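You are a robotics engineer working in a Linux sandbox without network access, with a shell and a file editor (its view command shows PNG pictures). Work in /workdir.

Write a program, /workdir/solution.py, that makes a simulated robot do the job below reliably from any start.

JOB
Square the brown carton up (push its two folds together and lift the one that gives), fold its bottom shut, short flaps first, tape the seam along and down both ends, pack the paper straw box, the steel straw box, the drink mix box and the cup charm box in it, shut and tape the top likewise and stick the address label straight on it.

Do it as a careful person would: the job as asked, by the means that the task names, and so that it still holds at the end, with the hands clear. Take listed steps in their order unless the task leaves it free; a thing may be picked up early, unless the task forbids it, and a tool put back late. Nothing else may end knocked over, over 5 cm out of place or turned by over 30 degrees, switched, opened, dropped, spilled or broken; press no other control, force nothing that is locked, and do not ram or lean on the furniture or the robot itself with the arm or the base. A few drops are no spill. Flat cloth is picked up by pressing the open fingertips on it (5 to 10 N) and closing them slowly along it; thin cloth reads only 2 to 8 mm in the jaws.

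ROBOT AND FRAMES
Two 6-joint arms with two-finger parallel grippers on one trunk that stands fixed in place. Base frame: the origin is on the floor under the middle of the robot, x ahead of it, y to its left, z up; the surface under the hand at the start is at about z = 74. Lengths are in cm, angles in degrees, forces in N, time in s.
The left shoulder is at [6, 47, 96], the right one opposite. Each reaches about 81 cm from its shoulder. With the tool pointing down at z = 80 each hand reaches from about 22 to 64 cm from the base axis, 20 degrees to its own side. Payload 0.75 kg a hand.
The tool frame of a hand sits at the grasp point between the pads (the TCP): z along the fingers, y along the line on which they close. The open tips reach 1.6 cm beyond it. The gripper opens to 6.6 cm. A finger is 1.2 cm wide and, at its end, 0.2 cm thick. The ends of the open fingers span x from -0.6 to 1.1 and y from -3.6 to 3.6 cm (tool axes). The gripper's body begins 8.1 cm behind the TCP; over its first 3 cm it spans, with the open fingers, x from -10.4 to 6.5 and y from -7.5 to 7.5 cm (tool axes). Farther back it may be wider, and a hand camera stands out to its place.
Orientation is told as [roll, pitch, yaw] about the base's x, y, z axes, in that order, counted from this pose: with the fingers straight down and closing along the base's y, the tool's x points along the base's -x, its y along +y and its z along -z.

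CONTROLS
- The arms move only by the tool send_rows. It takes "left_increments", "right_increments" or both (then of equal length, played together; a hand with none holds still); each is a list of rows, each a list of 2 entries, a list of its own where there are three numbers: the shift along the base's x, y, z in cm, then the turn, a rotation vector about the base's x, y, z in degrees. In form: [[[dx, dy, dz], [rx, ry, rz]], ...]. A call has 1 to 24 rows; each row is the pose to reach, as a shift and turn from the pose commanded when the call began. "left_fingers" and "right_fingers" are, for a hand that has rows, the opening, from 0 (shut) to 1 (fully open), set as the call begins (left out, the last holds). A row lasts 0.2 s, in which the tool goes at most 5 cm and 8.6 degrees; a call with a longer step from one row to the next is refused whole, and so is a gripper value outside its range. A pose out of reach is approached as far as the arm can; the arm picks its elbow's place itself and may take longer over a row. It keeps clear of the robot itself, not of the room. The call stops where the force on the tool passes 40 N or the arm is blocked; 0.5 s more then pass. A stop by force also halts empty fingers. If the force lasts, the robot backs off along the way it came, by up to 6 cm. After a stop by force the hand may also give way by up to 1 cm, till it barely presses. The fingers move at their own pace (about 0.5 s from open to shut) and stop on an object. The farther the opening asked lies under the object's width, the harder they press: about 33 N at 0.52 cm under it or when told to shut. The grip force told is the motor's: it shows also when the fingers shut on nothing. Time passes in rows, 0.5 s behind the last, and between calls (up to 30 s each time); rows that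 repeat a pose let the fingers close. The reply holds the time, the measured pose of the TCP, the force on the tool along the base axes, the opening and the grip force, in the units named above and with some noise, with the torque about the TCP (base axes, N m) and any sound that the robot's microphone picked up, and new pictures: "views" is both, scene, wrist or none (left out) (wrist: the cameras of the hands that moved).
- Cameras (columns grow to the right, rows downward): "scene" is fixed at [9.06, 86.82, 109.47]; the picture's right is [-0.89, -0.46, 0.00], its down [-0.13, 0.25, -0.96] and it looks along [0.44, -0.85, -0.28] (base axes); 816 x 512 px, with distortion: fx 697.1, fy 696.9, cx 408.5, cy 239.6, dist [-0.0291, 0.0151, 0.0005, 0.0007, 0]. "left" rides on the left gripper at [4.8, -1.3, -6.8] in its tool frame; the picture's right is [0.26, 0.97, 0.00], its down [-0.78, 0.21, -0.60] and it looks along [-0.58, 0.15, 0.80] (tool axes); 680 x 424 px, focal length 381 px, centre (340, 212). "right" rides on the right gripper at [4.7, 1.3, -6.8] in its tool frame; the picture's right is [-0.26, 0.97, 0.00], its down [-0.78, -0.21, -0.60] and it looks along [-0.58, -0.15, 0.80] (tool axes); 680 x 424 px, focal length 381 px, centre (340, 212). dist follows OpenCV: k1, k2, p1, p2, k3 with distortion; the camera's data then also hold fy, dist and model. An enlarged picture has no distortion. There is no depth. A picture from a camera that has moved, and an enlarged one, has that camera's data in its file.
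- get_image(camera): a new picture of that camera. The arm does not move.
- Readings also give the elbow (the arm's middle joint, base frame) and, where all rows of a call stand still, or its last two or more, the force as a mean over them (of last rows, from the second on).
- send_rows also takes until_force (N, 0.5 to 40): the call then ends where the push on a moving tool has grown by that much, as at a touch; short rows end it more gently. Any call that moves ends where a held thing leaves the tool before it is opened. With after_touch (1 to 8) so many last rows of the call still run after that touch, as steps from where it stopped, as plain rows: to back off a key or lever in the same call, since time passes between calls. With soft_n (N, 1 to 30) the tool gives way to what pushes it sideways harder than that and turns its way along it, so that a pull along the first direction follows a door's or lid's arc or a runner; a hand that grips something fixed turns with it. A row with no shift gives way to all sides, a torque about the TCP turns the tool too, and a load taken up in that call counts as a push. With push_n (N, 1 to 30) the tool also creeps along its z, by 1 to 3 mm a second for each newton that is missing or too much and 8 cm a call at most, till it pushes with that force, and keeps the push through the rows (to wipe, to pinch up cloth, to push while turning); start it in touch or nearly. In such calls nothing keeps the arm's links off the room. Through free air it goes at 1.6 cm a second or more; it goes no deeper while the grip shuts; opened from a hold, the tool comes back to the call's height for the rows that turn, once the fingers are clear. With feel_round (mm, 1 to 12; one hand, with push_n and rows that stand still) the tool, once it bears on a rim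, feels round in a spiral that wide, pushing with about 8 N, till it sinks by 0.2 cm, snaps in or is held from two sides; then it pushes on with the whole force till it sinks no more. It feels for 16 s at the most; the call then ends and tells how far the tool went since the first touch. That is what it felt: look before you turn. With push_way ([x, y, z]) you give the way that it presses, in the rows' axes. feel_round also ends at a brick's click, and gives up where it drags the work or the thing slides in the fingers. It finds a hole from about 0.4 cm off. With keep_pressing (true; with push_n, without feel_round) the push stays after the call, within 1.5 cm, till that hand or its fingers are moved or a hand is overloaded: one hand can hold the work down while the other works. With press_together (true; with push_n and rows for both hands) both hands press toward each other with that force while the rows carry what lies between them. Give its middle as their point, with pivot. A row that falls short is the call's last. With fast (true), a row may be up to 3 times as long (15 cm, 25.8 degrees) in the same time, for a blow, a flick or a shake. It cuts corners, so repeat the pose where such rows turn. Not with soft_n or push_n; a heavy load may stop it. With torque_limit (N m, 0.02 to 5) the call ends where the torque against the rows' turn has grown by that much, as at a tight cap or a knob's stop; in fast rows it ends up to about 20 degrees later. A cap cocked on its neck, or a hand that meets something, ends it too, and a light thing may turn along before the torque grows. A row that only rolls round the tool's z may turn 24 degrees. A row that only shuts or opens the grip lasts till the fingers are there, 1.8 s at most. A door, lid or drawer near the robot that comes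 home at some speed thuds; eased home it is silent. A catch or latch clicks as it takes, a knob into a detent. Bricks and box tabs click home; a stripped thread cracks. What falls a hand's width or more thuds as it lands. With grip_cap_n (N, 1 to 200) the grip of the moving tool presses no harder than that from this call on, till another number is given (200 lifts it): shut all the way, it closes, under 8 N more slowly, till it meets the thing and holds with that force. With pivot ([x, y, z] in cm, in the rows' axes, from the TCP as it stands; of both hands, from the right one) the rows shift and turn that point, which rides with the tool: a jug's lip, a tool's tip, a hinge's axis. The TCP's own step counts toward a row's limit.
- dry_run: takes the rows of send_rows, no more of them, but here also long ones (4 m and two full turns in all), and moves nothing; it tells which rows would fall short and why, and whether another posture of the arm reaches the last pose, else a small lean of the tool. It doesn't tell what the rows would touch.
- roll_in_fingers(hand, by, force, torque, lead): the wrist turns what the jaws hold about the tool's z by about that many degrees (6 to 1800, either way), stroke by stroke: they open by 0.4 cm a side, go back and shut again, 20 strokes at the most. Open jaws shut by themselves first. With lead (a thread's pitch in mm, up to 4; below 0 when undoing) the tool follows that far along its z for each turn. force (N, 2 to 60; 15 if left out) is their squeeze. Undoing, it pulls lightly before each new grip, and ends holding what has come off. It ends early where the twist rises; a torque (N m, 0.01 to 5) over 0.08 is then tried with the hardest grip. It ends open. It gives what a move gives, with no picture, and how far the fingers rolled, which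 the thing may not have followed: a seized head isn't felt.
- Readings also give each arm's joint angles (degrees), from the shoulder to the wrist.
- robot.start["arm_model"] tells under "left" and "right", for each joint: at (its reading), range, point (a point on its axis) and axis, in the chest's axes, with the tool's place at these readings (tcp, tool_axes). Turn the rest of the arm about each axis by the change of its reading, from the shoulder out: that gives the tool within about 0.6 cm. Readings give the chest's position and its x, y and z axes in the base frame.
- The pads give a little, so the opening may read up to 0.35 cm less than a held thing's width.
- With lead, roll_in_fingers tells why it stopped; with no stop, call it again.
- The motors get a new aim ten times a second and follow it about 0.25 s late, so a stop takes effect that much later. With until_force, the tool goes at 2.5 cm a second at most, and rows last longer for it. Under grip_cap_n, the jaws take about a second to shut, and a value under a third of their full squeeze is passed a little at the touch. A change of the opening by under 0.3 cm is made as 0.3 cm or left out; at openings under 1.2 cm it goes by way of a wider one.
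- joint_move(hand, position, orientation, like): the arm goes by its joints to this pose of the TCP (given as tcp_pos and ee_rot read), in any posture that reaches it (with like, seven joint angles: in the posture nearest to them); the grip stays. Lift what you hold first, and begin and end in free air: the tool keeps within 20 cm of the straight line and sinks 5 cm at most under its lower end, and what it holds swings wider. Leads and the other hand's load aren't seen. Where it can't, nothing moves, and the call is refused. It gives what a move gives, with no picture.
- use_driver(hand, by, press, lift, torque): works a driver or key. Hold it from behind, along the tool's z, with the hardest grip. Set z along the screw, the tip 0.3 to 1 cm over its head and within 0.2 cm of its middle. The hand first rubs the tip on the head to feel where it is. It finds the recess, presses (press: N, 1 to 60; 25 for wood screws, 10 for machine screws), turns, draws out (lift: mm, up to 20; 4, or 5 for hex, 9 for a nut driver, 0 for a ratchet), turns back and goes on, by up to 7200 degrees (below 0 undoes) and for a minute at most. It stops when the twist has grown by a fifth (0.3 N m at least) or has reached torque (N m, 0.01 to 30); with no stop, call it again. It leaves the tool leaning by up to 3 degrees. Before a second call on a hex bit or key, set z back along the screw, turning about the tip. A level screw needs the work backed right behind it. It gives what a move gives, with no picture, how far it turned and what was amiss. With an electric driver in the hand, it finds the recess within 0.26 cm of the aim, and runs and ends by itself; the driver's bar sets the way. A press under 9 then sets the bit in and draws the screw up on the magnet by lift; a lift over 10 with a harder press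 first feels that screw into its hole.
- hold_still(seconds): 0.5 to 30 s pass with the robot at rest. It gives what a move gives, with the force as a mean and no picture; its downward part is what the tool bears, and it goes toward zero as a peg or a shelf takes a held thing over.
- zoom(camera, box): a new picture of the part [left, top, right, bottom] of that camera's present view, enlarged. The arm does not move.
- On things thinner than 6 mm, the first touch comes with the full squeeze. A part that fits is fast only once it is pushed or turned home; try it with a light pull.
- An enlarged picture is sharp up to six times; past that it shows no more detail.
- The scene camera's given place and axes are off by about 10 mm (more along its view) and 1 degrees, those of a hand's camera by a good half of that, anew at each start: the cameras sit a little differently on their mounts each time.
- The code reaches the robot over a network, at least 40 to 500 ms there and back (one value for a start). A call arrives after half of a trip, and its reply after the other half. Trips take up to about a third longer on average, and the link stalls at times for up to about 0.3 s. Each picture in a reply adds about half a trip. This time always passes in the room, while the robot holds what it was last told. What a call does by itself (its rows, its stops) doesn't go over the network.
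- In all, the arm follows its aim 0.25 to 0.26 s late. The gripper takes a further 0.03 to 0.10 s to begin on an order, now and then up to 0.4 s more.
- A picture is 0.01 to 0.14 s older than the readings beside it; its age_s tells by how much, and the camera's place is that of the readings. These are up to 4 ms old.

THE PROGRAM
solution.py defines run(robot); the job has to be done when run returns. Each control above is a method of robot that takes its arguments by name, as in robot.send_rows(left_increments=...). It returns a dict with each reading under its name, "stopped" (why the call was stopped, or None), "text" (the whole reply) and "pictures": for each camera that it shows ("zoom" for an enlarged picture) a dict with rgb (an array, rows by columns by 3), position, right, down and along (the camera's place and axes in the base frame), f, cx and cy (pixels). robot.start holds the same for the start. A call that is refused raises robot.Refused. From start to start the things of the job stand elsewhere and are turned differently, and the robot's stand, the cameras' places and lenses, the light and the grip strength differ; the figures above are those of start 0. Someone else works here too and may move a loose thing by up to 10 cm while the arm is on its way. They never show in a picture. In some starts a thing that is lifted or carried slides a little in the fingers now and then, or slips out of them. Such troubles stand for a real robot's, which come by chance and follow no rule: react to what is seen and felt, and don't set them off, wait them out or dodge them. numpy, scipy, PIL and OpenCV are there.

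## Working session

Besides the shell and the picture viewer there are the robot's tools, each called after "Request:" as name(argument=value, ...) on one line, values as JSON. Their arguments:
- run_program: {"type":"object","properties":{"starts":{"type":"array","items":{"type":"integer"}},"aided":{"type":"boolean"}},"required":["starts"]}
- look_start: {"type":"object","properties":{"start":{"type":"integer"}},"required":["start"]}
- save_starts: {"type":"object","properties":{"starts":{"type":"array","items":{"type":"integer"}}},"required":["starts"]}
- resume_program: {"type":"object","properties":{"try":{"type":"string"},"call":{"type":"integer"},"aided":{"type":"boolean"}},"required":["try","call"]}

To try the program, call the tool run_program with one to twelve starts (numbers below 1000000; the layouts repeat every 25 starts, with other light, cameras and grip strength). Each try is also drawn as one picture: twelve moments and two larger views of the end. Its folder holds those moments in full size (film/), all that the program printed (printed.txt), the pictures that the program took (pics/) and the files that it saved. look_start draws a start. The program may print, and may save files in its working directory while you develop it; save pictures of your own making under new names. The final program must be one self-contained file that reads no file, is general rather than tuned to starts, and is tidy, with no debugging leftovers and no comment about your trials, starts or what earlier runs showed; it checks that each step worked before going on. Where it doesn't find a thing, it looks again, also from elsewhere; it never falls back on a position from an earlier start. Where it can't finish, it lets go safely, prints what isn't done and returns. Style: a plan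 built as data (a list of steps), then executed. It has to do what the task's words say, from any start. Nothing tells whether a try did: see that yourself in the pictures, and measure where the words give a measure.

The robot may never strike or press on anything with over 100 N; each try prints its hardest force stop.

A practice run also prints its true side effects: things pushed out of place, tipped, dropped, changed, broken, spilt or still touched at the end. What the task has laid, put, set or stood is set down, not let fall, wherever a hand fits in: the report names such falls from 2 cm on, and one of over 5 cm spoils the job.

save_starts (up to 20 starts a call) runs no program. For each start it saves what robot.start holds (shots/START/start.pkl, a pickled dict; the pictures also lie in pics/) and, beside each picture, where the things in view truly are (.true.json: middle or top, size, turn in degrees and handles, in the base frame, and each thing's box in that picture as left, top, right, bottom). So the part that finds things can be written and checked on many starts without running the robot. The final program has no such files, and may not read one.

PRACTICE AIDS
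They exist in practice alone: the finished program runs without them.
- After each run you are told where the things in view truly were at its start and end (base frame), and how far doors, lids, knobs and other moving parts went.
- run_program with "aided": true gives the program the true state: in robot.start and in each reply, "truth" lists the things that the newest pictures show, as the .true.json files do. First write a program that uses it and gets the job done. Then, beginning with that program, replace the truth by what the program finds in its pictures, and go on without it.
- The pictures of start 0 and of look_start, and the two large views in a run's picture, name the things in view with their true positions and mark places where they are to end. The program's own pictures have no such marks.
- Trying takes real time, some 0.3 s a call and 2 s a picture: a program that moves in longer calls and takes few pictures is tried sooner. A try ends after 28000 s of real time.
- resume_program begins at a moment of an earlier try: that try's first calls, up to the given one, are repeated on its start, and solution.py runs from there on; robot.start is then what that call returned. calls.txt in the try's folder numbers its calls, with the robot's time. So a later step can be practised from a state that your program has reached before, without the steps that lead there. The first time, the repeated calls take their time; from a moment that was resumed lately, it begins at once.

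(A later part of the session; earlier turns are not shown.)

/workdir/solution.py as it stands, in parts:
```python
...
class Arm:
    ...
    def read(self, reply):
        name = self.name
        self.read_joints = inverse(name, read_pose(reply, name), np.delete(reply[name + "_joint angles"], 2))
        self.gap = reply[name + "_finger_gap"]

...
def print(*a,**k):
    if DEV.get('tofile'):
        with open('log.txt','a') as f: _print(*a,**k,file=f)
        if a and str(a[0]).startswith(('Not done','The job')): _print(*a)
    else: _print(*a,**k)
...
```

```bash
cd /workdir && python3 dev/final.py; cp solution.py keep/final4.py; wc -l solution.py; grep -n -i -E "DEV|dbg|debug|open\(|pickle|truth|imwrite|\.save\(" solution.py | head -20; python3 -c "import ast;ast.parse(open('solution.py').read());print('ok')"; tail -40 solution.py
```

```text
undefined: {}
unused top: {'run': 2011}
unused attrs: {}
unused local standoffs {'at'}
2020 lines; longest 144 ; >130: 22
2020 solution.py
ok
        try:
            for name, *arguments in steps:
                getattr(self, name)(*arguments)
        except (Trouble, ValueError, self.rig.robot.Refused) as trouble:
            print(f"  {trouble}")
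            return False
        return True

    def do_stage(self, stage):
        proof = [stage.proof] if stage.proof else []
        for attempt in range(ATTEMPTS):
            if attempt and not self.works([("withdraw",), ("review",)]):
                continue
            if attempt and proof and self.works(proof) or self.works(stage.steps + proof):
                return True
        return False

    def finish(self):
        """Let go of everything and take the hands clear."""
        for _ in range(2):
            self.works([("withdraw",)])
            if self.held == "label":
                self.works([("return_label",)])
            if not self.held and self.works([("park",)]):
                return

    def park(self):
        self.rig.travel(**PARK)


def run(robot):
    job, undone = Job(robot), [stage.name for stage in PLAN]
    for stage in PLAN:
        print(stage.name)
        if job.do_stage(stage):
            undone.remove(stage.name)
        elif stage.needed or not job.works([("withdraw",)]):
            break
    job.finish()
    print("Not done: " + "; ".join(undone) + "." if undone else "The job is done.")
```

Request:
run_program(starts=[4001,4003,4004,4006,4008,4009,4011,4013,4015,4017,4020,4022])

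```text
start 4001: the program ran to its end; ended at 1775 s after 811 calls; force stops 0; side effects: none; picture: runs/127_start4001/film.png
truly, at the start (base frame, cm): brown carton middle [49.0, 4.2, 74.2], turned -103.0 degrees; paper straw box middle [51.7, 44.8, 76.0], turned 5.0 degrees; brown carton inside top [44.9, 5.2, 81.3], turned -103.0 degrees; steel straw box middle [52.3, 37.6, 75.6], turned 5.0 degrees; drink mix box middle [58.1, 30.6, 76.2], turned 5.0 degrees; cup charm box middle [47.7, 29.8, 75.9], turned 5.0 degrees; address label middle [59.4, -27.0, 81.5], turned -90.0 degrees; brown carton back bottom flap middle [37.8, -7.6, 75.1], turned to 0.0 degrees (shut 90.0, open 0.0); white goods tray middle [52.3, 37.5, 74.6], turned -85.0 degrees; brown carton right bottom flap middle [37.4, -11.1, 74.4], turned to -0.0 degrees (shut 90.0, open 0.0); brown carton front bottom flap middle [40.8, 6.1, 74.2], turned to 0.0 degrees (shut 90.0, open 0.0); brown carton back wall middle [46.0, -9.4, 75.1], turned to 178.0 degrees (shut 90.0, open 0.0); brown carton left bottom flap middle [42.0, 9.4, 74.8], turned to 0.0 degrees (shut 90.0, open 0.0); brown carton left wall middle [49.8, 7.7, 74.8], turned to 2.0 degrees (shut 90.0, open 0.0); brown carton back top flap middle [54.1, -11.3, 75.1], turned to 0.0 degrees (shut 90.0, open 0.0); brown carton front top flap middle [57.2, 2.4, 74.2], turned to 0.0 degrees (shut 90.0, open 0.0)
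truly, at the end (base frame, cm): brown carton middle [46.9, -4.6, 79.0], turned -90.0 degrees; address label middle [36.5, -4.5, 84.0], turned -1.0 degrees; red tape gun middle [50.0, -42.8, 76.9], turned -3.0 degrees; white goods tray middle [52.3, 37.5, 74.6], turned -85.0 degrees; brown carton right top flap middle [39.7, -11.7, 83.4], turned to 90.0 degrees (shut 90.0, open 0.0); brown carton right wall middle [39.6, -15.3, 79.0], turned to 89.7 degrees (shut 90.0, open 0.0)
truly, parts that move: brown carton back bottom flap turns from 90 (shut) to 0 (open) degrees: 0 at the start, -1.3 to 90.3 on the way, 90 at the end; brown carton right bottom flap turns from 90 (shut) to 0 (open) degrees: -0 at the start, -0.1 to 133.4 on the way, 89.7 at the end; brown carton front bottom flap turns from 90 (shut) to 0 (open) degrees: 0 at the start, 0 to 90.3 on the way, 90 at the end; brown carton back wall turns from 90 (shut) to 0 (open) degrees: 178 at the start, 45 to 178 on the way, 90.3 at the end; brown carton left bottom flap turns from 90 (shut) to 0 (open) degrees: 0 at the start, 0 to 132.9 on the way, 89.7 at the end; brown carton left wall turns from 90 (shut) to 0 (open) degrees: 2 at the start, 2 to 92.2 on the way, 89.7 at the end; brown carton back top flap turns from 90 (shut) to 0 (open) degrees: 0 at the start, -103.7 to 90.3 on the way, 90.3 at the end; brown carton front top flap turns from 90 (shut) to 0 (open) degrees: 0 at the start, -92.2 to 90.3 on the way, 90 at the end
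find the things
square the carton up
stand it bottom up
fold the bottom shut
tape the bottom
  a move was stopped: stopped in row 6 (right hand): the held thing left the tool; the commanded pose is now the measured one
  the tape does not cover the seam and both ends
have the gun back in its place after the bottom
turn it over
spread its top flaps
pack the paper straw box
pack the steel straw box
pack the drink mix box
pack the cup charm box
fold the top shut
tape the top
have the gun back in its place after the top
stick the label on
press the label down
The job is done.

start 4003: the program ran to its end; ended at 1644 s after 784 calls; force stops 0; side effects: none; picture: runs/127_start4003/film.png
truly, at the start (base frame, cm): brown carton middle [50.5, -6.6, 74.2], turned -79.0 degrees; paper straw box middle [49.5, 36.3, 76.0], turned -6.0 degrees; brown carton inside top [46.4, -7.4, 81.3], turned -79.0 degrees; steel straw box middle [48.8, 29.1, 75.6], turned -6.0 degrees; drink mix box middle [53.1, 21.2, 76.2], turned -6.0 degrees; cup charm box middle [42.8, 22.3, 75.9], turned -6.0 degrees; address label middle [59.2, -37.1, 81.5], turned -80.0 degrees; white goods tray middle [48.7, 29.0, 74.6], turned -96.0 degrees; brown carton left bottom flap middle [42.0, -4.7, 74.8], turned to 0.0 degrees (shut 90.0, open 0.0); brown carton front bottom flap middle [42.3, -8.2, 74.2], turned to 0.0 degrees (shut 90.0, open 0.0); brown carton back bottom flap middle [45.1, -21.9, 75.1], turned to 0.0 degrees (shut 90.0, open 0.0); brown carton left wall middle [49.8, -3.1, 74.8], turned to 2.0 degrees (shut 90.0, open 0.0); brown carton back wall middle [53.3, -20.3, 75.1], turned to 178.0 degrees (shut 90.0, open 0.0); brown carton left top flap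 middle [57.6, -1.5, 74.8], turned to 0.0 degrees (shut 90.0, open 0.0); brown carton front top flap middle [58.7, -4.9, 74.2], turned to 0.0 degrees (shut 90.0, open 0.0)
truly, at the end (base frame, cm): brown carton middle [47.3, -12.3, 79.0], turned -89.0 degrees; address label middle [37.0, -12.4, 84.0], turned 2.0 degrees; brown carton right top flap middle [40.2, -19.5, 83.4], turned to 89.9 degrees (shut 90.0, open 0.0); brown carton right wall middle [40.2, -23.1, 79.0], turned to 89.8 degrees (shut 90.0, open 0.0); red tape gun middle [50.8, -52.5, 76.9], turned 0.0 degrees; brown carton back top flap middle [36.5, -12.4, 83.8], turned to 90.3 degrees (shut 90.0, open 0.0); white goods tray middle [48.7, 29.0, 74.6], turned -96.0 degrees; brown carton front top flap middle [43.7, -12.3, 83.8], turned to 89.9 degrees (shut 90.0, open 0.0); brown carton back wall middle [32.9, -12.5, 79.0], turned to 90.2 degrees (shut 90.0, open 0.0)
truly, parts that move: brown carton left bottom flap turns from 90 (shut) to 0 (open) degrees: 0 at the start, 0 to 133.5 on the way, 89.7 at the end; brown carton front bottom flap turns from 90 (shut) to 0 (open) degrees: 0 at the start, -1.5 to 90.4 on the way, 90 at the end; brown carton back bottom flap turns from 90 (shut) to 0 (open) degrees: 0 at the start, -1.5 to 90.1 on the way, 90 at the end; brown carton left wall turns from 90 (shut) to 0 (open) degrees: 2 at the start, 2 to 135 on the way, 89.8 at the end; brown carton back wall turns from 90 (shut) to 0 (open) degrees: 178 at the start, 45 to 178 on the way, 90.2 at the end; brown carton left top flap turns from 90 (shut) to 0 (open) degrees: 0 at the start, -0.7 to 133.7 on the way, 89.9 at the end; brown carton front top flap turns from 90 (shut) to 0 (open) degrees: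 0 at the start, -100.5 to 90.3 on the way, 89.9 at the end; brown carton back top flap turns from 90 (shut) to 0 (open) degrees: 0 at the start, -106.5 to 90.3 on the way, 90.3 at the end
find the things
square the carton up
stand it bottom up
fold the bottom shut
tape the bottom
have the gun back in its place after the bottom
turn it over
spread its top flaps
pack the paper straw box
pack the steel straw box
  the steel straw box is not between the fingers
  the steel straw box is still to be packed
pack the drink mix box
pack the cup charm box
fold the top shut
tape the top
have the gun back in its place after the top
stick the label on
press the label down
The job is done.

start 4004: the program ran to its end; ended at 1621 s after 753 calls; force stops 0; side effects: none; picture: runs/127_start4004/film.png
truly, at the start (base frame, cm): brown carton middle [49.1, -5.0, 74.2], turned -72.0 degrees; paper straw box middle [52.4, 35.8, 76.0], turned -2.0 degrees; brown carton inside top [45.0, -6.3, 81.3], turned -72.0 degrees; steel straw box middle [52.2, 28.6, 75.6], turned -2.0 degrees; drink mix box middle [57.1, 21.0, 76.2], turned -2.0 degrees; cup charm box middle [46.7, 21.4, 75.9], turned -2.0 degrees; address label middle [59.4, -37.0, 81.5], turned -90.0 degrees; brown carton left bottom flap middle [40.4, -4.1, 74.8], turned to 0.0 degrees (shut 90.0, open 0.0); brown carton front bottom flap middle [41.1, -7.6, 74.2], turned to 0.0 degrees (shut 90.0, open 0.0); brown carton back bottom flap middle [45.3, -20.9, 75.1], turned to 0.0 degrees (shut 90.0, open 0.0); brown carton left wall middle [48.0, -1.7, 74.8], turned to 2.0 degrees (shut 90.0, open 0.0); brown carton back wall middle [53.3, -18.3, 75.1], turned to 178.0 degrees (shut 90.0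, open 0.0); brown carton left top flap middle [55.6, 0.8, 74.8], turned to 0.0 degrees (shut 90.0, open 0.0); white goods tray middle [52.2, 28.5, 74.6], turned -92.0 degrees; brown carton front top flap middle [57.0, -2.5, 74.2], turned to 0.0 degrees (shut 90.0, open 0.0); brown carton back top flap middle [61.3, -15.8, 75.1], turned to 0.0 degrees (shut 90.0, open 0.0)
truly, at the end (base frame, cm): brown carton middle [45.8, -12.1, 79.0], turned -90.0 degrees; address label middle [35.7, -12.1, 84.0], turned 0.0 degrees; brown carton right top flap middle [38.5, -19.2, 83.4], turned to 90.0 degrees (shut 90.0, open 0.0); brown carton right wall middle [38.5, -22.7, 79.0], turned to 89.9 degrees (shut 90.0, open 0.0); red tape gun middle [48.5, -53.4, 76.9], turned -11.0 degrees; brown carton back top flap middle [35.0, -12.0, 83.8], turned to 90.3 degrees (shut 90.0, open 0.0); brown carton front top flap middle [42.2, -12.1, 83.8], turned to 90.1 degrees (shut 90.0, open 0.0); white goods tray middle [52.2, 28.5, 74.6], turned -92.0 degrees; brown carton back wall middle [31.4, -12.0, 79.0], turned to 90.1 degrees (shut 90.0, open 0.0)
truly, parts that move: brown carton left bottom flap turns from 90 (shut) to 0 (open) degrees: 0 at the start, 0 to 133.4 on the way, 89.7 at the end; brown carton front bottom flap turns from 90 (shut) to 0 (open) degrees: 0 at the start, 0 to 90.3 on the way, 90 at the end; brown carton back bottom flap turns from 90 (shut) to 0 (open) degrees: 0 at the start, -1.3 to 90.3 on the way, 90 at the end; brown carton left wall turns from 90 (shut) to 0 (open) degrees: 2 at the start, 2 to 135 on the way, 89.9 at the end; brown carton back wall turns from 90 (shut) to 0 (open) degrees: 178 at the start, 45 to 178 on the way, 90.1 at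 the end; brown carton left top flap turns from 90 (shut) to 0 (open) degrees: 0 at the start, 0 to 133.4 on the way, 90 at the end; brown carton front top flap turns from 90 (shut) to 0 (open) degrees: 0 at the start, -99.1 to 90.3 on the way, 90.1 at the end; brown carton back top flap turns from 90 (shut) to 0 (open) degrees: 0 at the start, -107.3 to 90.3 on the way, 90.3 at the end
find the things
square the carton up
stand it bottom up
fold the bottom shut
tape the bottom
have the gun back in its place after the bottom
turn it over
spread its top flaps
pack the paper straw box
pack the steel straw box
pack the drink mix box
pack the cup charm box
fold the top shut
tape the top
have the gun back in its place after the top
stick the label on
press the label down
The job is done.

start 4006: the program ran to its end; ended at 1604 s after 764 calls; force stops 0; side effects: none; picture: runs/127_start4006/film.png
truly, at the start (base frame, cm): brown carton middle [46.4, 9.2, 74.2], turned -80.0 degrees; paper straw box middle [45.8, 50.0, 76.0], turned -7.0 degrees; brown carton inside top [42.3, 8.4, 81.3], turned -80.0 degrees; steel straw box middle [44.9, 42.8, 75.6], turned -7.0 degrees; drink mix box middle [49.2, 34.9, 76.2], turned -7.0 degrees; cup charm box middle [38.8, 36.1, 75.9], turned -7.0 degrees; address label middle [54.4, -22.0, 81.5], turned -90.0 degrees; white goods tray middle [44.9, 42.7, 74.6], turned -97.0 degrees; brown carton back bottom flap middle [40.6, -6.1, 75.1], turned to 0.0 degrees (shut 90.0, open 0.0); brown carton front bottom flap middle [38.2, 7.7, 74.2], turned to 0.0 degrees (shut 90.0, open 0.0); brown carton left bottom flap middle [37.9, 11.2, 74.8], turned to 0.0 degrees (shut 90.0, open 0.0); brown carton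 back wall middle [48.9, -4.6, 75.1], turned to 178.0 degrees (shut 90.0, open 0.0); brown carton left wall middle [45.8, 12.6, 74.8], turned to 2.0 degrees (shut 90.0, open 0.0); brown carton left top flap middle [53.7, 14.0, 74.8], turned to 0.0 degrees (shut 90.0, open 0.0); brown carton back top flap middle [57.1, -3.1, 75.1], turned to 0.0 degrees (shut 90.0, open 0.0); brown carton front top flap middle [54.7, 10.7, 74.2], turned to 0.0 degrees (shut 90.0, open 0.0)
truly, at the end (base frame, cm): brown carton middle [46.2, -0.2, 79.0], turned -91.0 degrees; address label middle [36.0, -0.1, 84.0], turned -1.0 degrees; red tape gun middle [45.5, -38.8, 76.9], turned 5.0 degrees; white goods tray middle [44.9, 42.7, 74.6], turned -97.0 degrees
truly, parts that move: brown carton back bottom flap turns from 90 (shut) to 0 (open) degrees: 0 at the start, -1.2 to 90.3 on the way, 90 at the end; brown carton front bottom flap turns from 90 (shut) to 0 (open) degrees: 0 at the start, 0 to 90.3 on the way, 90 at the end; brown carton left bottom flap turns from 90 (shut) to 0 (open) degrees: 0 at the start, 0 to 133.3 on the way, 89.7 at the end; brown carton back wall turns from 90 (shut) to 0 (open) degrees: 178 at the start, 45 to 178 on the way, 90.7 at the end; brown carton left wall turns from 90 (shut) to 0 (open) degrees: 2 at the start, 2 to 135 on the way, 89.3 at the end; brown carton left top flap turns from 90 (shut) to 0 (open) degrees: 0 at the start, 0 to 134.2 on the way, 90 at the end; brown carton back top flap turns from 90 (shut) to 0 (open) degrees: 0 at the start, -109.2 to 90.3 on the way, 90.3 at the end; brown carton front top flap turns from 90 (shut) to 0 (open) degrees: 0 at the start, -98.1 to 90.3 on the way, 90.1 at the end
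find the things
square the carton up
stand it bottom up
fold the bottom shut
tape the bottom
have the gun back in its place after the bottom
turn it over
spread its top flaps
pack the paper straw box
pack the steel straw box
pack the drink mix box
pack the cup charm box
fold the top shut
tape the top
have the gun back in its place after the top
stick the label on
press the label down
The job is done.

start 4008: the program ran to its end; ended at 1587 s after 765 calls; force stops 0; side effects: none; picture: runs/127_start4008/film.png
truly, at the start (base frame, cm): brown carton middle [47.1, -1.6, 74.2], turned -86.0 degrees; paper straw box middle [49.0, 39.4, 76.0], turned -8.0 degrees; brown carton inside top [42.9, -1.9, 81.3], turned -86.0 degrees; steel straw box middle [48.0, 32.3, 75.6], turned -8.0 degrees; drink mix box middle [52.2, 24.2, 76.2], turned -8.0 degrees; cup charm box middle [41.9, 25.7, 75.9], turned -8.0 degrees; address label middle [60.1, -32.1, 81.5], turned -89.0 degrees; white goods tray middle [48.0, 32.2, 74.6], turned -98.0 degrees; red tape gun middle [48.7, -48.8, 76.9], turned 1.0 degrees; brown carton left bottom flap middle [38.8, 1.3, 74.8], turned to 0.0 degrees (shut 90.0, open 0.0); brown carton left wall middle [46.8, 1.9, 74.8], turned to 2.0 degrees (shut 90.0, open 0.0); brown carton front bottom flap middle [38.7, -2.3, 74.2], turned to 0.0 degrees (shut 90.0, open 0.0); brown carton left top flap middle [54.8, 2.5, 74.8], turned to 0.0 degrees (shut 90.0, open 0.0); brown carton front top flap middle [55.4, -1.0, 74.2], turned to 0.0 degrees (shut 90.0, open 0.0); brown carton back bottom flap middle [39.8, -16.2, 75.1], turned to 0.0 degrees (shut 90.0, open 0.0); brown carton back wall middle [48.1, -15.6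, 75.1], turned to 178.0 degrees (shut 90.0, open 0.0)
truly, at the end (base frame, cm): brown carton middle [47.1, -10.0, 79.0], turned -90.0 degrees; address label middle [37.0, -9.7, 84.0], turned 0.0 degrees; red tape gun middle [48.8, -48.2, 76.9], turned 0.0 degrees; brown carton right top flap middle [40.0, -17.2, 83.4], turned to 89.9 degrees (shut 90.0, open 0.0); brown carton right wall middle [40.0, -20.8, 79.0], turned to 89.8 degrees (shut 90.0, open 0.0); white goods tray middle [48.0, 32.2, 74.6], turned -98.0 degrees; brown carton back top flap middle [36.3, -10.1, 83.8], turned to 90.3 degrees (shut 90.0, open 0.0)
truly, parts that move: brown carton left bottom flap turns from 90 (shut) to 0 (open) degrees: 0 at the start, 0 to 133.1 on the way, 89.7 at the end; brown carton left wall turns from 90 (shut) to 0 (open) degrees: 2 at the start, 2 to 135 on the way, 89.8 at the end; brown carton front bottom flap turns from 90 (shut) to 0 (open) degrees: 0 at the start, 0 to 90.4 on the way, 90 at the end; brown carton left top flap turns from 90 (shut) to 0 (open) degrees: 0 at the start, 0 to 132.7 on the way, 89.9 at the end; brown carton front top flap turns from 90 (shut) to 0 (open) degrees: 0 at the start, -93 to 90.3 on the way, 90.1 at the end; brown carton back bottom flap turns from 90 (shut) to 0 (open) degrees: 0 at the start, -1.4 to 90.3 on the way, 90 at the end; brown carton back wall turns from 90 (shut) to 0 (open) degrees: 178 at the start, 45 to 178 on the way, 90.2 at the end; brown carton back top flap turns from 90 (shut) to 0 (open) degrees: 0 at the start, -101.7 to 90.3 on the way, 90.3 at the end
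find the things
square the carton up
stand it bottom up
fold the bottom shut
tape the bottom
have the gun back in its place after the bottom
turn it over
spread its top flaps
pack the paper straw box
pack the steel straw box
pack the drink mix box
pack the cup charm box
fold the top shut
tape the top
have the gun back in its place after the top
stick the label on
press the label down
The job is done.

start 4009: the program ran to its end; ended at 1833 s after 782 calls; force stops 0; side effects: none; picture: runs/127_start4009/film.png
truly, at the start (base frame, cm): brown carton middle [42.4, -5.9, 74.2], turned -82.0 degrees; paper straw box middle [46.2, 36.5, 76.0], turned -7.0 degrees; brown carton inside top [38.3, -6.5, 81.3], turned -82.0 degrees; steel straw box middle [45.3, 29.3, 75.6], turned -7.0 degrees; drink mix box middle [49.5, 21.3, 76.2], turned -7.0 degrees; cup charm box middle [39.2, 22.6, 75.9], turned -7.0 degrees; address label middle [51.0, -36.4, 81.5], turned -93.0 degrees; brown carton front bottom flap middle [34.1, -7.1, 74.2], turned to 0.0 degrees (shut 90.0, open 0.0); brown carton left bottom flap middle [34.0, -3.6, 74.8], turned to 0.0 degrees (shut 90.0, open 0.0); brown carton back bottom flap middle [36.1, -20.9, 75.1], turned to 0.0 degrees (shut 90.0, open 0.0); brown carton left wall middle [41.9, -2.4, 74.8], turned to 2.0 degrees (shut 90.0, open 0.0); brown carton back wall middle [44.4, -19.8, 75.1], turned to 178.0 degrees (shut 90.0, open 0.0); brown carton left top flap middle [49.8, -1.3, 74.8], turned to 0.0 degrees (shut 90.0, open 0.0); brown carton front top flap middle [50.7, -4.7, 74.2], turned to 0.0 degrees (shut 90.0, open 0.0); brown carton back top flap middle [52.7, -18.6, 75.1], turned to 0.0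 degrees (shut 90.0, open 0.0); white goods tray middle [45.2, 29.2, 74.6], turned -97.0 degrees
truly, at the end (base frame, cm): brown carton middle [44.5, -12.1, 79.0], turned -90.0 degrees; address label middle [34.2, -12.2, 84.0], turned 1.0 degrees; red tape gun middle [45.0, -54.3, 76.9], turned 15.0 degrees; brown carton right top flap middle [37.4, -19.3, 83.4], turned to 89.9 degrees (shut 90.0, open 0.0); brown carton right wall middle [37.4, -22.9, 79.0], turned to 89.8 degrees (shut 90.0, open 0.0); label feeder middle [53.6, -36.5, 77.7], turned -93.0 degrees; white goods tray middle [45.3, 29.2, 74.6], turned -97.0 degrees; brown carton back top flap middle [33.7, -12.2, 83.8], turned to 90.3 degrees (shut 90.0, open 0.0); brown carton front top flap middle [41.0, -12.1, 83.8], turned to 90.1 degrees (shut 90.0, open 0.0); brown carton back wall middle [30.2, -12.2, 79.0], turned to 90.2 degrees (shut 90.0, open 0.0)
truly, parts that move: brown carton front bottom flap turns from 90 (shut) to 0 (open) degrees: 0 at the start, -0.3 to 90.3 on the way, 90 at the end; brown carton left bottom flap turns from 90 (shut) to 0 (open) degrees: 0 at the start, 0 to 133.1 on the way, 89.7 at the end; brown carton back bottom flap turns from 90 (shut) to 0 (open) degrees: 0 at the start, -1.2 to 90.3 on the way, 90 at the end; brown carton left wall turns from 90 (shut) to 0 (open) degrees: 2 at the start, 2 to 135 on the way, 89.8 at the end; brown carton back wall turns from 90 (shut) to 0 (open) degrees: 178 at the start, 45 to 178 on the way, 90.2 at the end; brown carton left top flap turns from 90 (shut) to 0 (open) degrees: 0 at the start, 0 to 129.8 on the way, 89.9 at the end; brown carton front top flap turns from 90 (shut) to 0 (open) degrees: 0 at the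 start, -98.9 to 90.3 on the way, 90.1 at the end; brown carton back top flap turns from 90 (shut) to 0 (open) degrees: 0 at the start, -103.7 to 90.3 on the way, 90.3 at the end
find the things
square the carton up
stand it bottom up
fold the bottom shut
tape the bottom
have the gun back in its place after the bottom
turn it over
spread its top flaps
pack the paper straw box
pack the steel straw box
  a move was stopped: stopped in row 6 (left hand): the held thing left the tool; the commanded pose is now the measured one
  the steel straw box is still to be packed
pack the drink mix box
pack the cup charm box
fold the top shut
tape the top
have the gun back in its place after the top
stick the label on
press the label down
The job is done.

start 4011: the program ran to its end; ended at 1530 s after 749 calls; force stops 0; side effects: none; picture: runs/127_start4011/film.png
truly, at the start (base frame, cm): brown carton middle [44.8, -5.4, 74.2], turned -83.0 degrees; paper straw box middle [44.8, 35.1, 76.0], turned 10.0 degrees; brown carton inside top [40.6, -5.9, 81.3], turned -83.0 degrees; steel straw box middle [46.0, 28.0, 75.6], turned 10.0 degrees; drink mix box middle [52.4, 21.6, 76.2], turned 10.0 degrees; cup charm box middle [42.2, 19.8, 75.9], turned 10.0 degrees; address label middle [51.8, -36.9, 81.5], turned -84.0 degrees; white goods tray middle [46.0, 27.9, 74.6], turned -80.0 degrees; brown carton left bottom flap middle [36.5, -2.8, 74.8], turned to 0.0 degrees (shut 90.0, open 0.0); brown carton front bottom flap middle [36.5, -6.4, 74.2], turned to 0.0 degrees (shut 90.0, open 0.0); brown carton back bottom flap middle [38.2, -20.3, 75.1], turned to 0.0 degrees (shut 90.0, open 0.0); brown carton left wall middle [44.4, -1.9, 74.8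], turned to 2.0 degrees (shut 90.0, open 0.0); brown carton back wall middle [46.5, -19.2, 75.1], turned to 178.0 degrees (shut 90.0, open 0.0); brown carton left top flap middle [52.3, -0.9, 74.8], turned to 0.0 degrees (shut 90.0, open 0.0); brown carton front top flap middle [53.1, -4.3, 74.2], turned to 0.0 degrees (shut 90.0, open 0.0); brown carton back top flap middle [54.8, -18.2, 75.1], turned to 0.0 degrees (shut 90.0, open 0.0)
truly, at the end (base frame, cm): brown carton middle [44.5, -12.6, 79.0], turned -90.0 degrees; address label middle [34.2, -12.9, 84.0], turned 0.0 degrees; red tape gun middle [44.2, -51.4, 76.9], turned -2.0 degrees; brown carton right top flap middle [37.4, -19.8, 83.4], turned to 90.0 degrees (shut 90.0, open 0.0); brown carton right wall middle [37.4, -23.4, 79.0], turned to 89.9 degrees (shut 90.0, open 0.0); label feeder middle [54.4, -36.7, 77.7], turned -84.0 degrees; brown carton back top flap middle [33.7, -12.7, 83.8], turned to 90.3 degrees (shut 90.0, open 0.0); white goods tray middle [46.0, 27.9, 74.6], turned -80.0 degrees; brown carton front top flap middle [40.9, -12.7, 83.8], turned to 90.1 degrees (shut 90.0, open 0.0); brown carton back wall middle [30.1, -12.7, 79.0], turned to 90.1 degrees (shut 90.0, open 0.0)
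truly, parts that move: brown carton left bottom flap turns from 90 (shut) to 0 (open) degrees: 0 at the start, 0 to 133.1 on the way, 89.7 at the end; brown carton front bottom flap turns from 90 (shut) to 0 (open) degrees: 0 at the start, 0 to 90.3 on the way, 90 at the end; brown carton back bottom flap turns from 90 (shut) to 0 (open) degrees: 0 at the start, -1.3 to 90.3 on the way, 90 at the end; brown carton left wall turns from 90 (shut) to 0 (open) degrees: 2 at the start, 2 to 135 on the way, 89.9 at the end; brown carton back wall turns from 90 (shut) to 0 (open) degrees: 178 at the start, 45 to 178 on the way, 90.1 at the end; brown carton left top flap turns from 90 (shut) to 0 (open) degrees: 0 at the start, 0 to 133.1 on the way, 90 at the end; brown carton front top flap turns from 90 (shut) to 0 (open) degrees: 0 at the start, -97.6 to 90.3 on the way, 90.1 at the end; brown carton back top flap turns from 90 (shut) to 0 (open) degrees: 0 at the start, -108 to 90.3 on the way, 90.3 at the end
find the things
square the carton up
stand it bottom up
fold the bottom shut
tape the bottom
have the gun back in its place after the bottom
turn it over
spread its top flaps
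pack the paper straw box
pack the steel straw box
pack the drink mix box
pack the cup charm box
fold the top shut
tape the top
have the gun back in its place after the top
stick the label on
press the label down
The job is done.

start 4013: the program ran to its end; ended at 1657 s after 730 calls; force stops 0; side effects: none; picture: runs/127_start4013/film.png
truly, at the start (base frame, cm): brown carton middle [46.0, -6.5, 74.2], turned -75.0 degrees; paper straw box middle [42.8, 36.5, 76.0], turned -4.0 degrees; brown carton inside top [41.9, -7.6, 81.3], turned -75.0 degrees; steel straw box middle [42.4, 29.3, 75.6], turned -4.0 degrees; drink mix box middle [47.1, 21.6, 76.2], turned -4.0 degrees; cup charm box middle [36.7, 22.2, 75.9], turned -4.0 degrees; address label middle [52.9, -37.4, 81.5], turned -88.0 degrees; white goods tray middle [42.4, 29.2, 74.6], turned -94.0 degrees; brown carton front bottom flap middle [37.9, -8.7, 74.2], turned to 0.0 degrees (shut 90.0, open 0.0); brown carton left bottom flap middle [37.3, -5.2, 74.8], turned to 0.0 degrees (shut 90.0, open 0.0); brown carton back bottom flap middle [41.5, -22.2, 75.1], turned to 0.0 degrees (shut 90.0, open 0.0); brown carton left wall middle [45.0, -3.1, 74.8], turned to 2.0 degrees (shut 90.0, open 0.0); brown carton back wall middle [49.6, -20.0, 75.1], turned to 178.0 degrees (shut 90.0, open 0.0); brown carton left top flap middle [52.8, -1.1, 74.8], turned to 0.0 degrees (shut 90.0, open 0.0); brown carton front top flap middle [54.1, -4.4, 74.2], turned to 0.0 degrees (shut 90.0, open 0.0); brown carton back top flap middle [57.7, -17.9, 75.1], turned to 0.0 degrees (shut 90.0, open 0.0)
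truly, at the end (base frame, cm): brown carton middle [44.5, -11.6, 79.0], turned -89.0 degrees; address label middle [34.5, -11.5, 84.0], turned 1.0 degrees; red tape gun middle [43.7, -51.8, 76.9], turned -3.0 degrees; brown carton right top flap middle [37.4, -18.8, 83.4], turned to 89.9 degrees (shut 90.0, open 0.0); brown carton right wall middle [37.4, -22.4, 79.0], turned to 90.0 degrees (shut 90.0, open 0.0); label feeder middle [55.5, -37.3, 77.7], turned -88.0 degrees; white goods tray middle [42.4, 29.2, 74.6], turned -94.0 degrees; brown carton back top flap middle [33.7, -11.7, 83.8], turned to 90.3 degrees (shut 90.0, open 0.0); brown carton front top flap middle [40.9, -11.7, 83.8], turned to 90.1 degrees (shut 90.0, open 0.0); brown carton back wall middle [30.1, -11.8, 79.0], turned to 90.0 degrees (shut 90.0, open 0.0)
truly, parts that move: brown carton front bottom flap turns from 90 (shut) to 0 (open) degrees: 0 at the start, -0.2 to 90.3 on the way, 90 at the end; brown carton left bottom flap turns from 90 (shut) to 0 (open) degrees: 0 at the start, 0 to 133.1 on the way, 89.7 at the end; brown carton back bottom flap turns from 90 (shut) to 0 (open) degrees: 0 at the start, -1.2 to 90.3 on the way, 90 at the end; brown carton left wall turns from 90 (shut) to 0 (open) degrees: 2 at the start, 2 to 135 on the way, 90 at the end; brown carton back wall turns from 90 (shut) to 0 (open) degrees: 178 at the start, 45 to 178 on the way, 90 at the end; brown carton left top flap turns from 90 (shut) to 0 (open) degrees: 0 at the start, 0 to 133.5 on the way, 89.9 at the end; brown carton front top flap turns from 90 (shut) to 0 (open) degrees: 0 at the start, -101.9 to 90.3 on the way, 90.1 at the end; brown carton back top flap turns from 90 (shut) to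 0 (open) degrees: 0 at the start, -110.2 to 90.3 on the way, 90.3 at the end
find the things
square the carton up
stand it bottom up
fold the bottom shut
tape the bottom
have the gun back in its place after the bottom
turn it over
spread its top flaps
pack the paper straw box
pack the steel straw box
pack the drink mix box
pack the cup charm box
fold the top shut
tape the top
have the gun back in its place after the top
stick the label on
press the label down
The job is done.

start 4015: the program ran to its end; ended at 1615 s after 777 calls; force stops 0; side effects: none; picture: runs/127_start4015/film.png
truly, at the start (base frame, cm): brown carton middle [47.8, -6.8, 74.2], turned -112.0 degrees; paper straw box middle [50.1, 35.1, 76.0], turned 10.0 degrees; brown carton inside top [43.9, -5.2, 81.3], turned -112.0 degrees; steel straw box middle [51.3, 28.0, 75.6], turned 10.0 degrees; drink mix box middle [57.7, 21.6, 76.2], turned 10.0 degrees; cup charm box middle [47.5, 19.8, 75.9], turned 10.0 degrees; address label middle [58.6, -36.4, 81.5], turned -87.0 degrees; brown carton back bottom flap middle [34.7, -16.5, 75.1], turned to 0.0 degrees (shut 90.0, open 0.0); brown carton right bottom flap middle [33.7, -19.9, 74.4], turned to -0.0 degrees (shut 90.0, open 0.0); brown carton left bottom flap middle [41.8, -0.5, 74.8], turned to 0.0 degrees (shut 90.0, open 0.0); brown carton front bottom flap middle [40.0, -3.6, 74.2], turned to 0.0 degrees (shut 90.0, open 0.0); brown carton back wall middle [42.4, -19.7, 75.1], turned to 178.0 degrees (shut 90.0, open 0.0); white goods tray middle [51.3, 27.9, 74.6], turned -80.0 degrees; brown carton left wall middle [49.1, -3.5, 74.8], turned to 2.0 degrees (shut 90.0, open 0.0); brown carton back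 top flap middle [50.2, -22.9, 75.1], turned to 0.0 degrees (shut 90.0, open 0.0); brown carton left top flap middle [56.5, -6.6, 74.8], turned to 0.0 degrees (shut 90.0, open 0.0)
truly, at the end (base frame, cm): brown carton middle [46.3, -11.9, 79.0], turned -93.0 degrees; address label middle [36.1, -11.6, 84.0], turned -2.0 degrees; brown carton right top flap middle [38.7, -19.0, 83.4], turned to 89.9 degrees (shut 90.0, open 0.0); brown carton right wall middle [38.7, -22.5, 79.0], turned to 87.3 degrees (shut 90.0, open 0.0); red tape gun middle [50.2, -53.9, 76.9], turned 5.0 degrees; brown carton back top flap middle [35.5, -12.0, 83.8], turned to 90.2 degrees (shut 90.0, open 0.0); white goods tray middle [51.4, 27.9, 74.6], turned -80.0 degrees; brown carton front top flap middle [42.8, -11.7, 83.8], turned to 90.0 degrees (shut 90.0, open 0.0); label feeder middle [61.2, -36.3, 77.7], turned -87.0 degrees
truly, parts that move: brown carton back bottom flap turns from 90 (shut) to 0 (open) degrees: 0 at the start, -1.2 to 90.3 on the way, 90 at the end; brown carton right bottom flap turns from 90 (shut) to 0 (open) degrees: -0 at the start, -0.1 to 132.5 on the way, 89.7 at the end; brown carton left bottom flap turns from 90 (shut) to 0 (open) degrees: 0 at the start, 0 to 132.6 on the way, 89.7 at the end; brown carton front bottom flap turns from 90 (shut) to 0 (open) degrees: 0 at the start, -0.9 to 90.3 on the way, 90 at the end; brown carton back wall turns from 90 (shut) to 0 (open) degrees: 178 at the start, 45 to 178 on the way, 92.7 at the end; brown carton left wall turns from 90 (shut) to 0 (open) degrees: 2 at the start, 2 to 91.8 on the way, 87.3 at the end; brown carton back top flap turns from 90 (shut) to 0 (open) degrees: 0 at the start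, -102.4 to 90.3 on the way, 90.2 at the end; brown carton left top flap turns from 90 (shut) to 0 (open) degrees: 0 at the start, 0 to 132.9 on the way, 89.9 at the end
find the things
square the carton up
stand it bottom up
fold the bottom shut
tape the bottom
have the gun back in its place after the bottom
turn it over
spread its top flaps
pack the paper straw box
pack the steel straw box
pack the drink mix box
pack the cup charm box
fold the top shut
tape the top
have the gun back in its place after the top
stick the label on
press the label down
The job is done.

start 4017: the program ran to its end; ended at 1604 s after 769 calls; force stops 0; side effects: none; picture: runs/127_start4017/film.png
truly, at the start (base frame, cm): brown carton middle [43.2, -5.4, 74.2], turned -96.0 degrees; paper straw box middle [42.7, 35.7, 76.0], turned 2.0 degrees; brown carton inside top [39.0, -4.9, 81.3], turned -96.0 degrees; steel straw box middle [43.0, 28.5, 75.6], turned 2.0 degrees; drink mix box middle [48.4, 21.3, 76.2], turned 2.0 degrees; cup charm box middle [38.0, 20.9, 75.9], turned 2.0 degrees; address label middle [53.3, -37.5, 81.5], turned -87.0 degrees; white goods tray middle [43.0, 28.4, 74.6], turned -88.0 degrees; brown carton front bottom flap middle [34.9, -4.4, 74.2], turned to 0.0 degrees (shut 90.0, open 0.0); brown carton left bottom flap middle [35.7, -1.0, 74.8], turned to 0.0 degrees (shut 90.0, open 0.0); brown carton back bottom flap middle [33.3, -18.3, 75.1], turned to 0.0 degrees (shut 90.0, open 0.0); brown carton left wall middle [43.6, -1.9, 74.8], turned to 2.0 degrees (shut 90.0, open 0.0); brown carton back wall middle [41.6, -19.3, 75.1], turned to 178.0 degrees (shut 90.0, open 0.0); brown carton left top flap middle [51.5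, -2.8, 74.8], turned to 0.0 degrees (shut 90.0, open 0.0); brown carton front top flap middle [51.5, -6.3, 74.2], turned to 0.0 degrees (shut 90.0, open 0.0); brown carton back top flap middle [50.0, -20.2, 75.1], turned to 0.0 degrees (shut 90.0, open 0.0)
truly, at the end (base frame, cm): brown carton middle [45.8, -12.1, 79.0], turned -90.0 degrees; address label middle [35.8, -12.1, 84.0], turned 0.0 degrees; red tape gun middle [42.4, -52.0, 76.9], turned 2.0 degrees; brown carton right top flap middle [38.7, -19.3, 83.4], turned to 89.9 degrees (shut 90.0, open 0.0); brown carton right wall middle [38.7, -22.8, 79.0], turned to 89.9 degrees (shut 90.0, open 0.0); white goods tray middle [43.0, 28.4, 74.6], turned -88.0 degrees; label feeder middle [55.9, -37.4, 77.7], turned -87.0 degrees; brown carton back top flap middle [35.0, -12.2, 83.8], turned to 90.3 degrees (shut 90.0, open 0.0); brown carton front top flap middle [42.2, -12.1, 83.8], turned to 89.8 degrees (shut 90.0, open 0.0); brown carton back wall middle [31.4, -12.2, 79.0], turned to 90.1 degrees (shut 90.0, open 0.0)
truly, parts that move: brown carton front bottom flap turns from 90 (shut) to 0 (open) degrees: 0 at the start, -1.5 to 90.3 on the way, 90 at the end; brown carton left bottom flap turns from 90 (shut) to 0 (open) degrees: 0 at the start, 0 to 133.1 on the way, 89.7 at the end; brown carton back bottom flap turns from 90 (shut) to 0 (open) degrees: 0 at the start, -1.5 to 90.3 on the way, 90 at the end; brown carton left wall turns from 90 (shut) to 0 (open) degrees: 2 at the start, 2 to 135 on the way, 89.9 at the end; brown carton back wall turns from 90 (shut) to 0 (open) degrees: 178 at the start, 45 to 178 on the way, 90.1 at the end; brown carton left top flap turns from 90 (shut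) to 0 (open) degrees: 0 at the start, 0 to 133.4 on the way, 89.9 at the end; brown carton front top flap turns from 90 (shut) to 0 (open) degrees: 0 at the start, -95.5 to 90.3 on the way, 89.8 at the end; brown carton back top flap turns from 90 (shut) to 0 (open) degrees: 0 at the start, -108 to 90.3 on the way, 90.3 at the end
find the things
square the carton up
stand it bottom up
fold the bottom shut
tape the bottom
have the gun back in its place after the bottom
turn it over
spread its top flaps
pack the paper straw box
pack the steel straw box
pack the drink mix box
  the drink mix box is not between the fingers
  the drink mix box is still to be packed
pack the cup charm box
fold the top shut
tape the top
have the gun back in its place after the top
stick the label on
press the label down
The job is done.

start 4020: the program ran to its end; ended at 1534 s after 761 calls; force stops 0; side effects: none; picture: runs/127_start4020/film.png
truly, at the start (base frame, cm): brown carton middle [46.5, -1.9, 74.2], turned -72.0 degrees; paper straw box middle [40.4, 41.0, 76.0], turned 16.0 degrees; brown carton inside top [42.5, -3.2, 81.3], turned -72.0 degrees; steel straw box middle [42.4, 34.1, 75.6], turned 16.0 degrees; drink mix box middle [49.4, 28.4, 76.2], turned 16.0 degrees; cup charm box middle [39.4, 25.6, 75.9], turned 16.0 degrees; address label middle [54.4, -32.0, 81.5], turned -90.0 degrees; white goods tray middle [42.4, 34.0, 74.6], turned -74.0 degrees; brown carton left bottom flap middle [37.8, -1.0, 74.8], turned to 0.0 degrees (shut 90.0, open 0.0); brown carton front bottom flap middle [38.5, -4.5, 74.2], turned to 0.0 degrees (shut 90.0, open 0.0); brown carton back bottom flap middle [42.8, -17.8, 75.1], turned to 0.0 degrees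 (shut 90.0, open 0.0); brown carton left top flap middle [53.1, 3.8, 74.8], turned to 0.0 degrees (shut 90.0, open 0.0); brown carton left wall middle [45.4, 1.4, 74.8], turned to 2.0 degrees (shut 90.0, open 0.0); brown carton back wall middle [50.8, -15.3, 75.1], turned to 178.0 degrees (shut 90.0, open 0.0); brown carton front top flap middle [54.5, 0.6, 74.2], turned to 0.0 degrees (shut 90.0, open 0.0); yellow t-shirt middle [63.6, 56.8, 77.2], its own corners (two of the hem, then the upper outer ends) [[64.0, 48.9, 74.1], [63.2, 56.1, 74.1], [73.4, 61.7, 74.1], [55.9, 51.3, 74.1]], the middle of its top edge [65.9, 65.2, 74.5], 21% lying open
truly, at the end (base frame, cm): brown carton middle [46.6, -10.5, 79.0], turned -89.0 degrees; address label middle [36.7, -10.8, 84.0], turned 1.0 degrees; red tape gun middle [46.5, -48.3, 76.9], turned 4.0 degrees; white goods tray middle [42.4, 34.0, 74.6], turned -74.0 degrees; brown carton right top flap middle [39.5, -17.7, 83.4], turned to 90.0 degrees (shut 90.0, open 0.0); brown carton right wall middle [39.5, -21.2, 79.0], turned to 89.8 degrees (shut 90.0, open 0.0); label feeder middle [57.0, -32.0, 77.7], turned -90.0 degrees; brown carton back top flap middle [35.8, -10.6, 83.8], turned to 90.3 degrees (shut 90.0, open 0.0)
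truly, parts that move: brown carton left bottom flap turns from 90 (shut) to 0 (open) degrees: 0 at the start, 0 to 133.3 on the way, 89.7 at the end; brown carton front bottom flap turns from 90 (shut) to 0 (open) degrees: 0 at the start, -0.1 to 90.3 on the way, 90 at the end; brown carton back bottom flap turns from 90 (shut) to 0 (open) degrees: 0 at the start, -1.3 to 90.3 on the way, 90 at the end; brown carton left top flap turns from 90 (shut) to 0 (open) degrees: 0 at the start, 0 to 131.5 on the way, 90 at the end; brown carton left wall turns from 90 (shut) to 0 (open) degrees: 2 at the start, 2 to 135 on the way, 89.8 at the end; brown carton back wall turns from 90 (shut) to 0 (open) degrees: 178 at the start, 45 to 178 on the way, 90.2 at the end; brown carton front top flap turns from 90 (shut) to 0 (open) degrees: 0 at the start, -98.4 to 90.3 on the way, 90.1 at the end; brown carton back top flap turns from 90 (shut) to 0 (open) degrees: 0 at the start, -105.8 to 90.3 on the way, 90.3 at the end
find the things
square the carton up
stand it bottom up
fold the bottom shut
tape the bottom
have the gun back in its place after the bottom
turn it over
spread its top flaps
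pack the paper straw box
pack the steel straw box
pack the drink mix box
pack the cup charm box
fold the top shut
tape the top
have the gun back in its place after the top
stick the label on
press the label down
The job is done.

start 4022: the program ran to its end; ended at 1747 s after 747 calls; force stops 0; side effects: none; picture: runs/127_start4022/film.png
truly, at the start (base frame, cm): brown carton middle [44.2, 4.5, 74.2], turned -82.0 degrees; paper straw box middle [44.6, 45.2, 76.0], turned 1.0 degrees; brown carton inside top [40.0, 3.9, 81.3], turned -82.0 degrees; steel straw box middle [44.7, 38.0, 75.6], turned 1.0 degrees; drink mix box middle [50.1, 30.7, 76.2], turned 1.0 degrees; cup charm box middle [39.7, 30.5, 75.9], turned 1.0 degrees; address label middle [54.4, -27.0, 81.5], turned -90.0 degrees; white goods tray middle [44.7, 37.9, 74.6], turned -89.0 degrees; brown carton back bottom flap middle [37.9, -10.5, 75.1], turned to 0.0 degrees (shut 90.0, open 0.0); brown carton front bottom flap middle [35.9, 3.4, 74.2], turned to 0.0 degrees (shut 90.0, open 0.0); brown carton back wall middle [46.2, -9.3, 75.1], turned to 178.0 degrees (shut 90.0, open 0.0); brown carton left bottom flap middle [35.8, 6.9, 74.8], turned to 0.0 degrees (shut 90.0, open 0.0); brown carton left wall middle [43.7, 8.0, 74.8], turned to 2.0 degrees (shut 90.0, open 0.0); brown carton back top flap middle [54.5, -8.2, 75.1], turned to 0.0 degrees (shut 90.0, open 0.0); brown carton front top flap middle [52.5, 5.7, 74.2], turned to 0.0 degrees (shut 90.0, open 0.0); brown carton left top flap middle [51.6, 9.1, 74.8], turned to 0.0 degrees (shut 90.0, open 0.0)
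truly, at the end (base frame, cm): brown carton middle [47.2, -5.1, 79.0], turned -90.0 degrees; address label middle [37.1, -5.4, 84.0], turned 0.0 degrees; red tape gun middle [45.8, -41.5, 76.9], turned -3.0 degrees; white goods tray middle [44.7, 37.9, 74.6], turned -89.0 degrees; brown carton right top flap middle [40.1, -12.2, 83.4], turned to 89.9 degrees (shut 90.0, open 0.0); brown carton right wall middle [40.1, -15.8, 79.0], turned to 89.9 degrees (shut 90.0, open 0.0)
truly, parts that move: brown carton back bottom flap turns from 90 (shut) to 0 (open) degrees: 0 at the start, -1.3 to 90.2 on the way, 90 at the end; brown carton front bottom flap turns from 90 (shut) to 0 (open) degrees: 0 at the start, -0.6 to 90.3 on the way, 90 at the end; brown carton back wall turns from 90 (shut) to 0 (open) degrees: 178 at the start, 45 to 178 on the way, 90.1 at the end; brown carton left bottom flap turns from 90 (shut) to 0 (open) degrees: 0 at the start, 0 to 133.2 on the way, 89.7 at the end; brown carton left wall turns from 90 (shut) to 0 (open) degrees: 2 at the start, 2 to 135 on the way, 89.9 at the end; brown carton back top flap turns from 90 (shut) to 0 (open) degrees: 0 at the start, -110 to 90.3 on the way, 90.3 at the end; brown carton front top flap turns from 90 (shut) to 0 (open) degrees: 0 at the start, -93.9 to 90.3 on the way, 89.7 at the end; brown carton left top flap turns from 90 (shut) to 0 (open) degrees: 0 at the start, 0 to 134.4 on the way, 89.9 at the end
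find the things
square the carton up
stand it bottom up
fold the bottom shut
tape the bottom
have the gun back in its place after the bottom
turn it over
spread its top flaps
pack the paper straw box
pack the steel straw box
pack the drink mix box
pack the cup charm box
fold the top shut
tape the top
have the gun back in its place after the top
stick the label on
press the label down
The job is done.
```

```bash
cd /workdir && cmp solution.py keep/final4.py && echo same; ls runs/127_start4001 runs/127_start4001/film | head -50; for d in runs/127_*; do echo $d; grep -c . $d/printed.txt; done
```

```text
same
runs/127_start4001:
calls.txt
film
film.png
pics
printed.txt
solution.py

runs/127_start4001/film:
00_0s.png
01_58s.png
02_111s.png
03_156s.png
04_256s.png
05_398s.png
06_625s.png
07_812s.png
08_1009s.png
09_1179s.png
10_1456s.png
11_1775s.png
runs/127_start4001
20
runs/127_start4003
20
runs/127_start4004
18
runs/127_start4006
18
runs/127_start4008
18
runs/127_start4009
20
runs/127_start4011
18
runs/127_start4013
18
runs/127_start4015
18
runs/127_start4017
20
runs/127_start4020
18
runs/127_start4022
18
```

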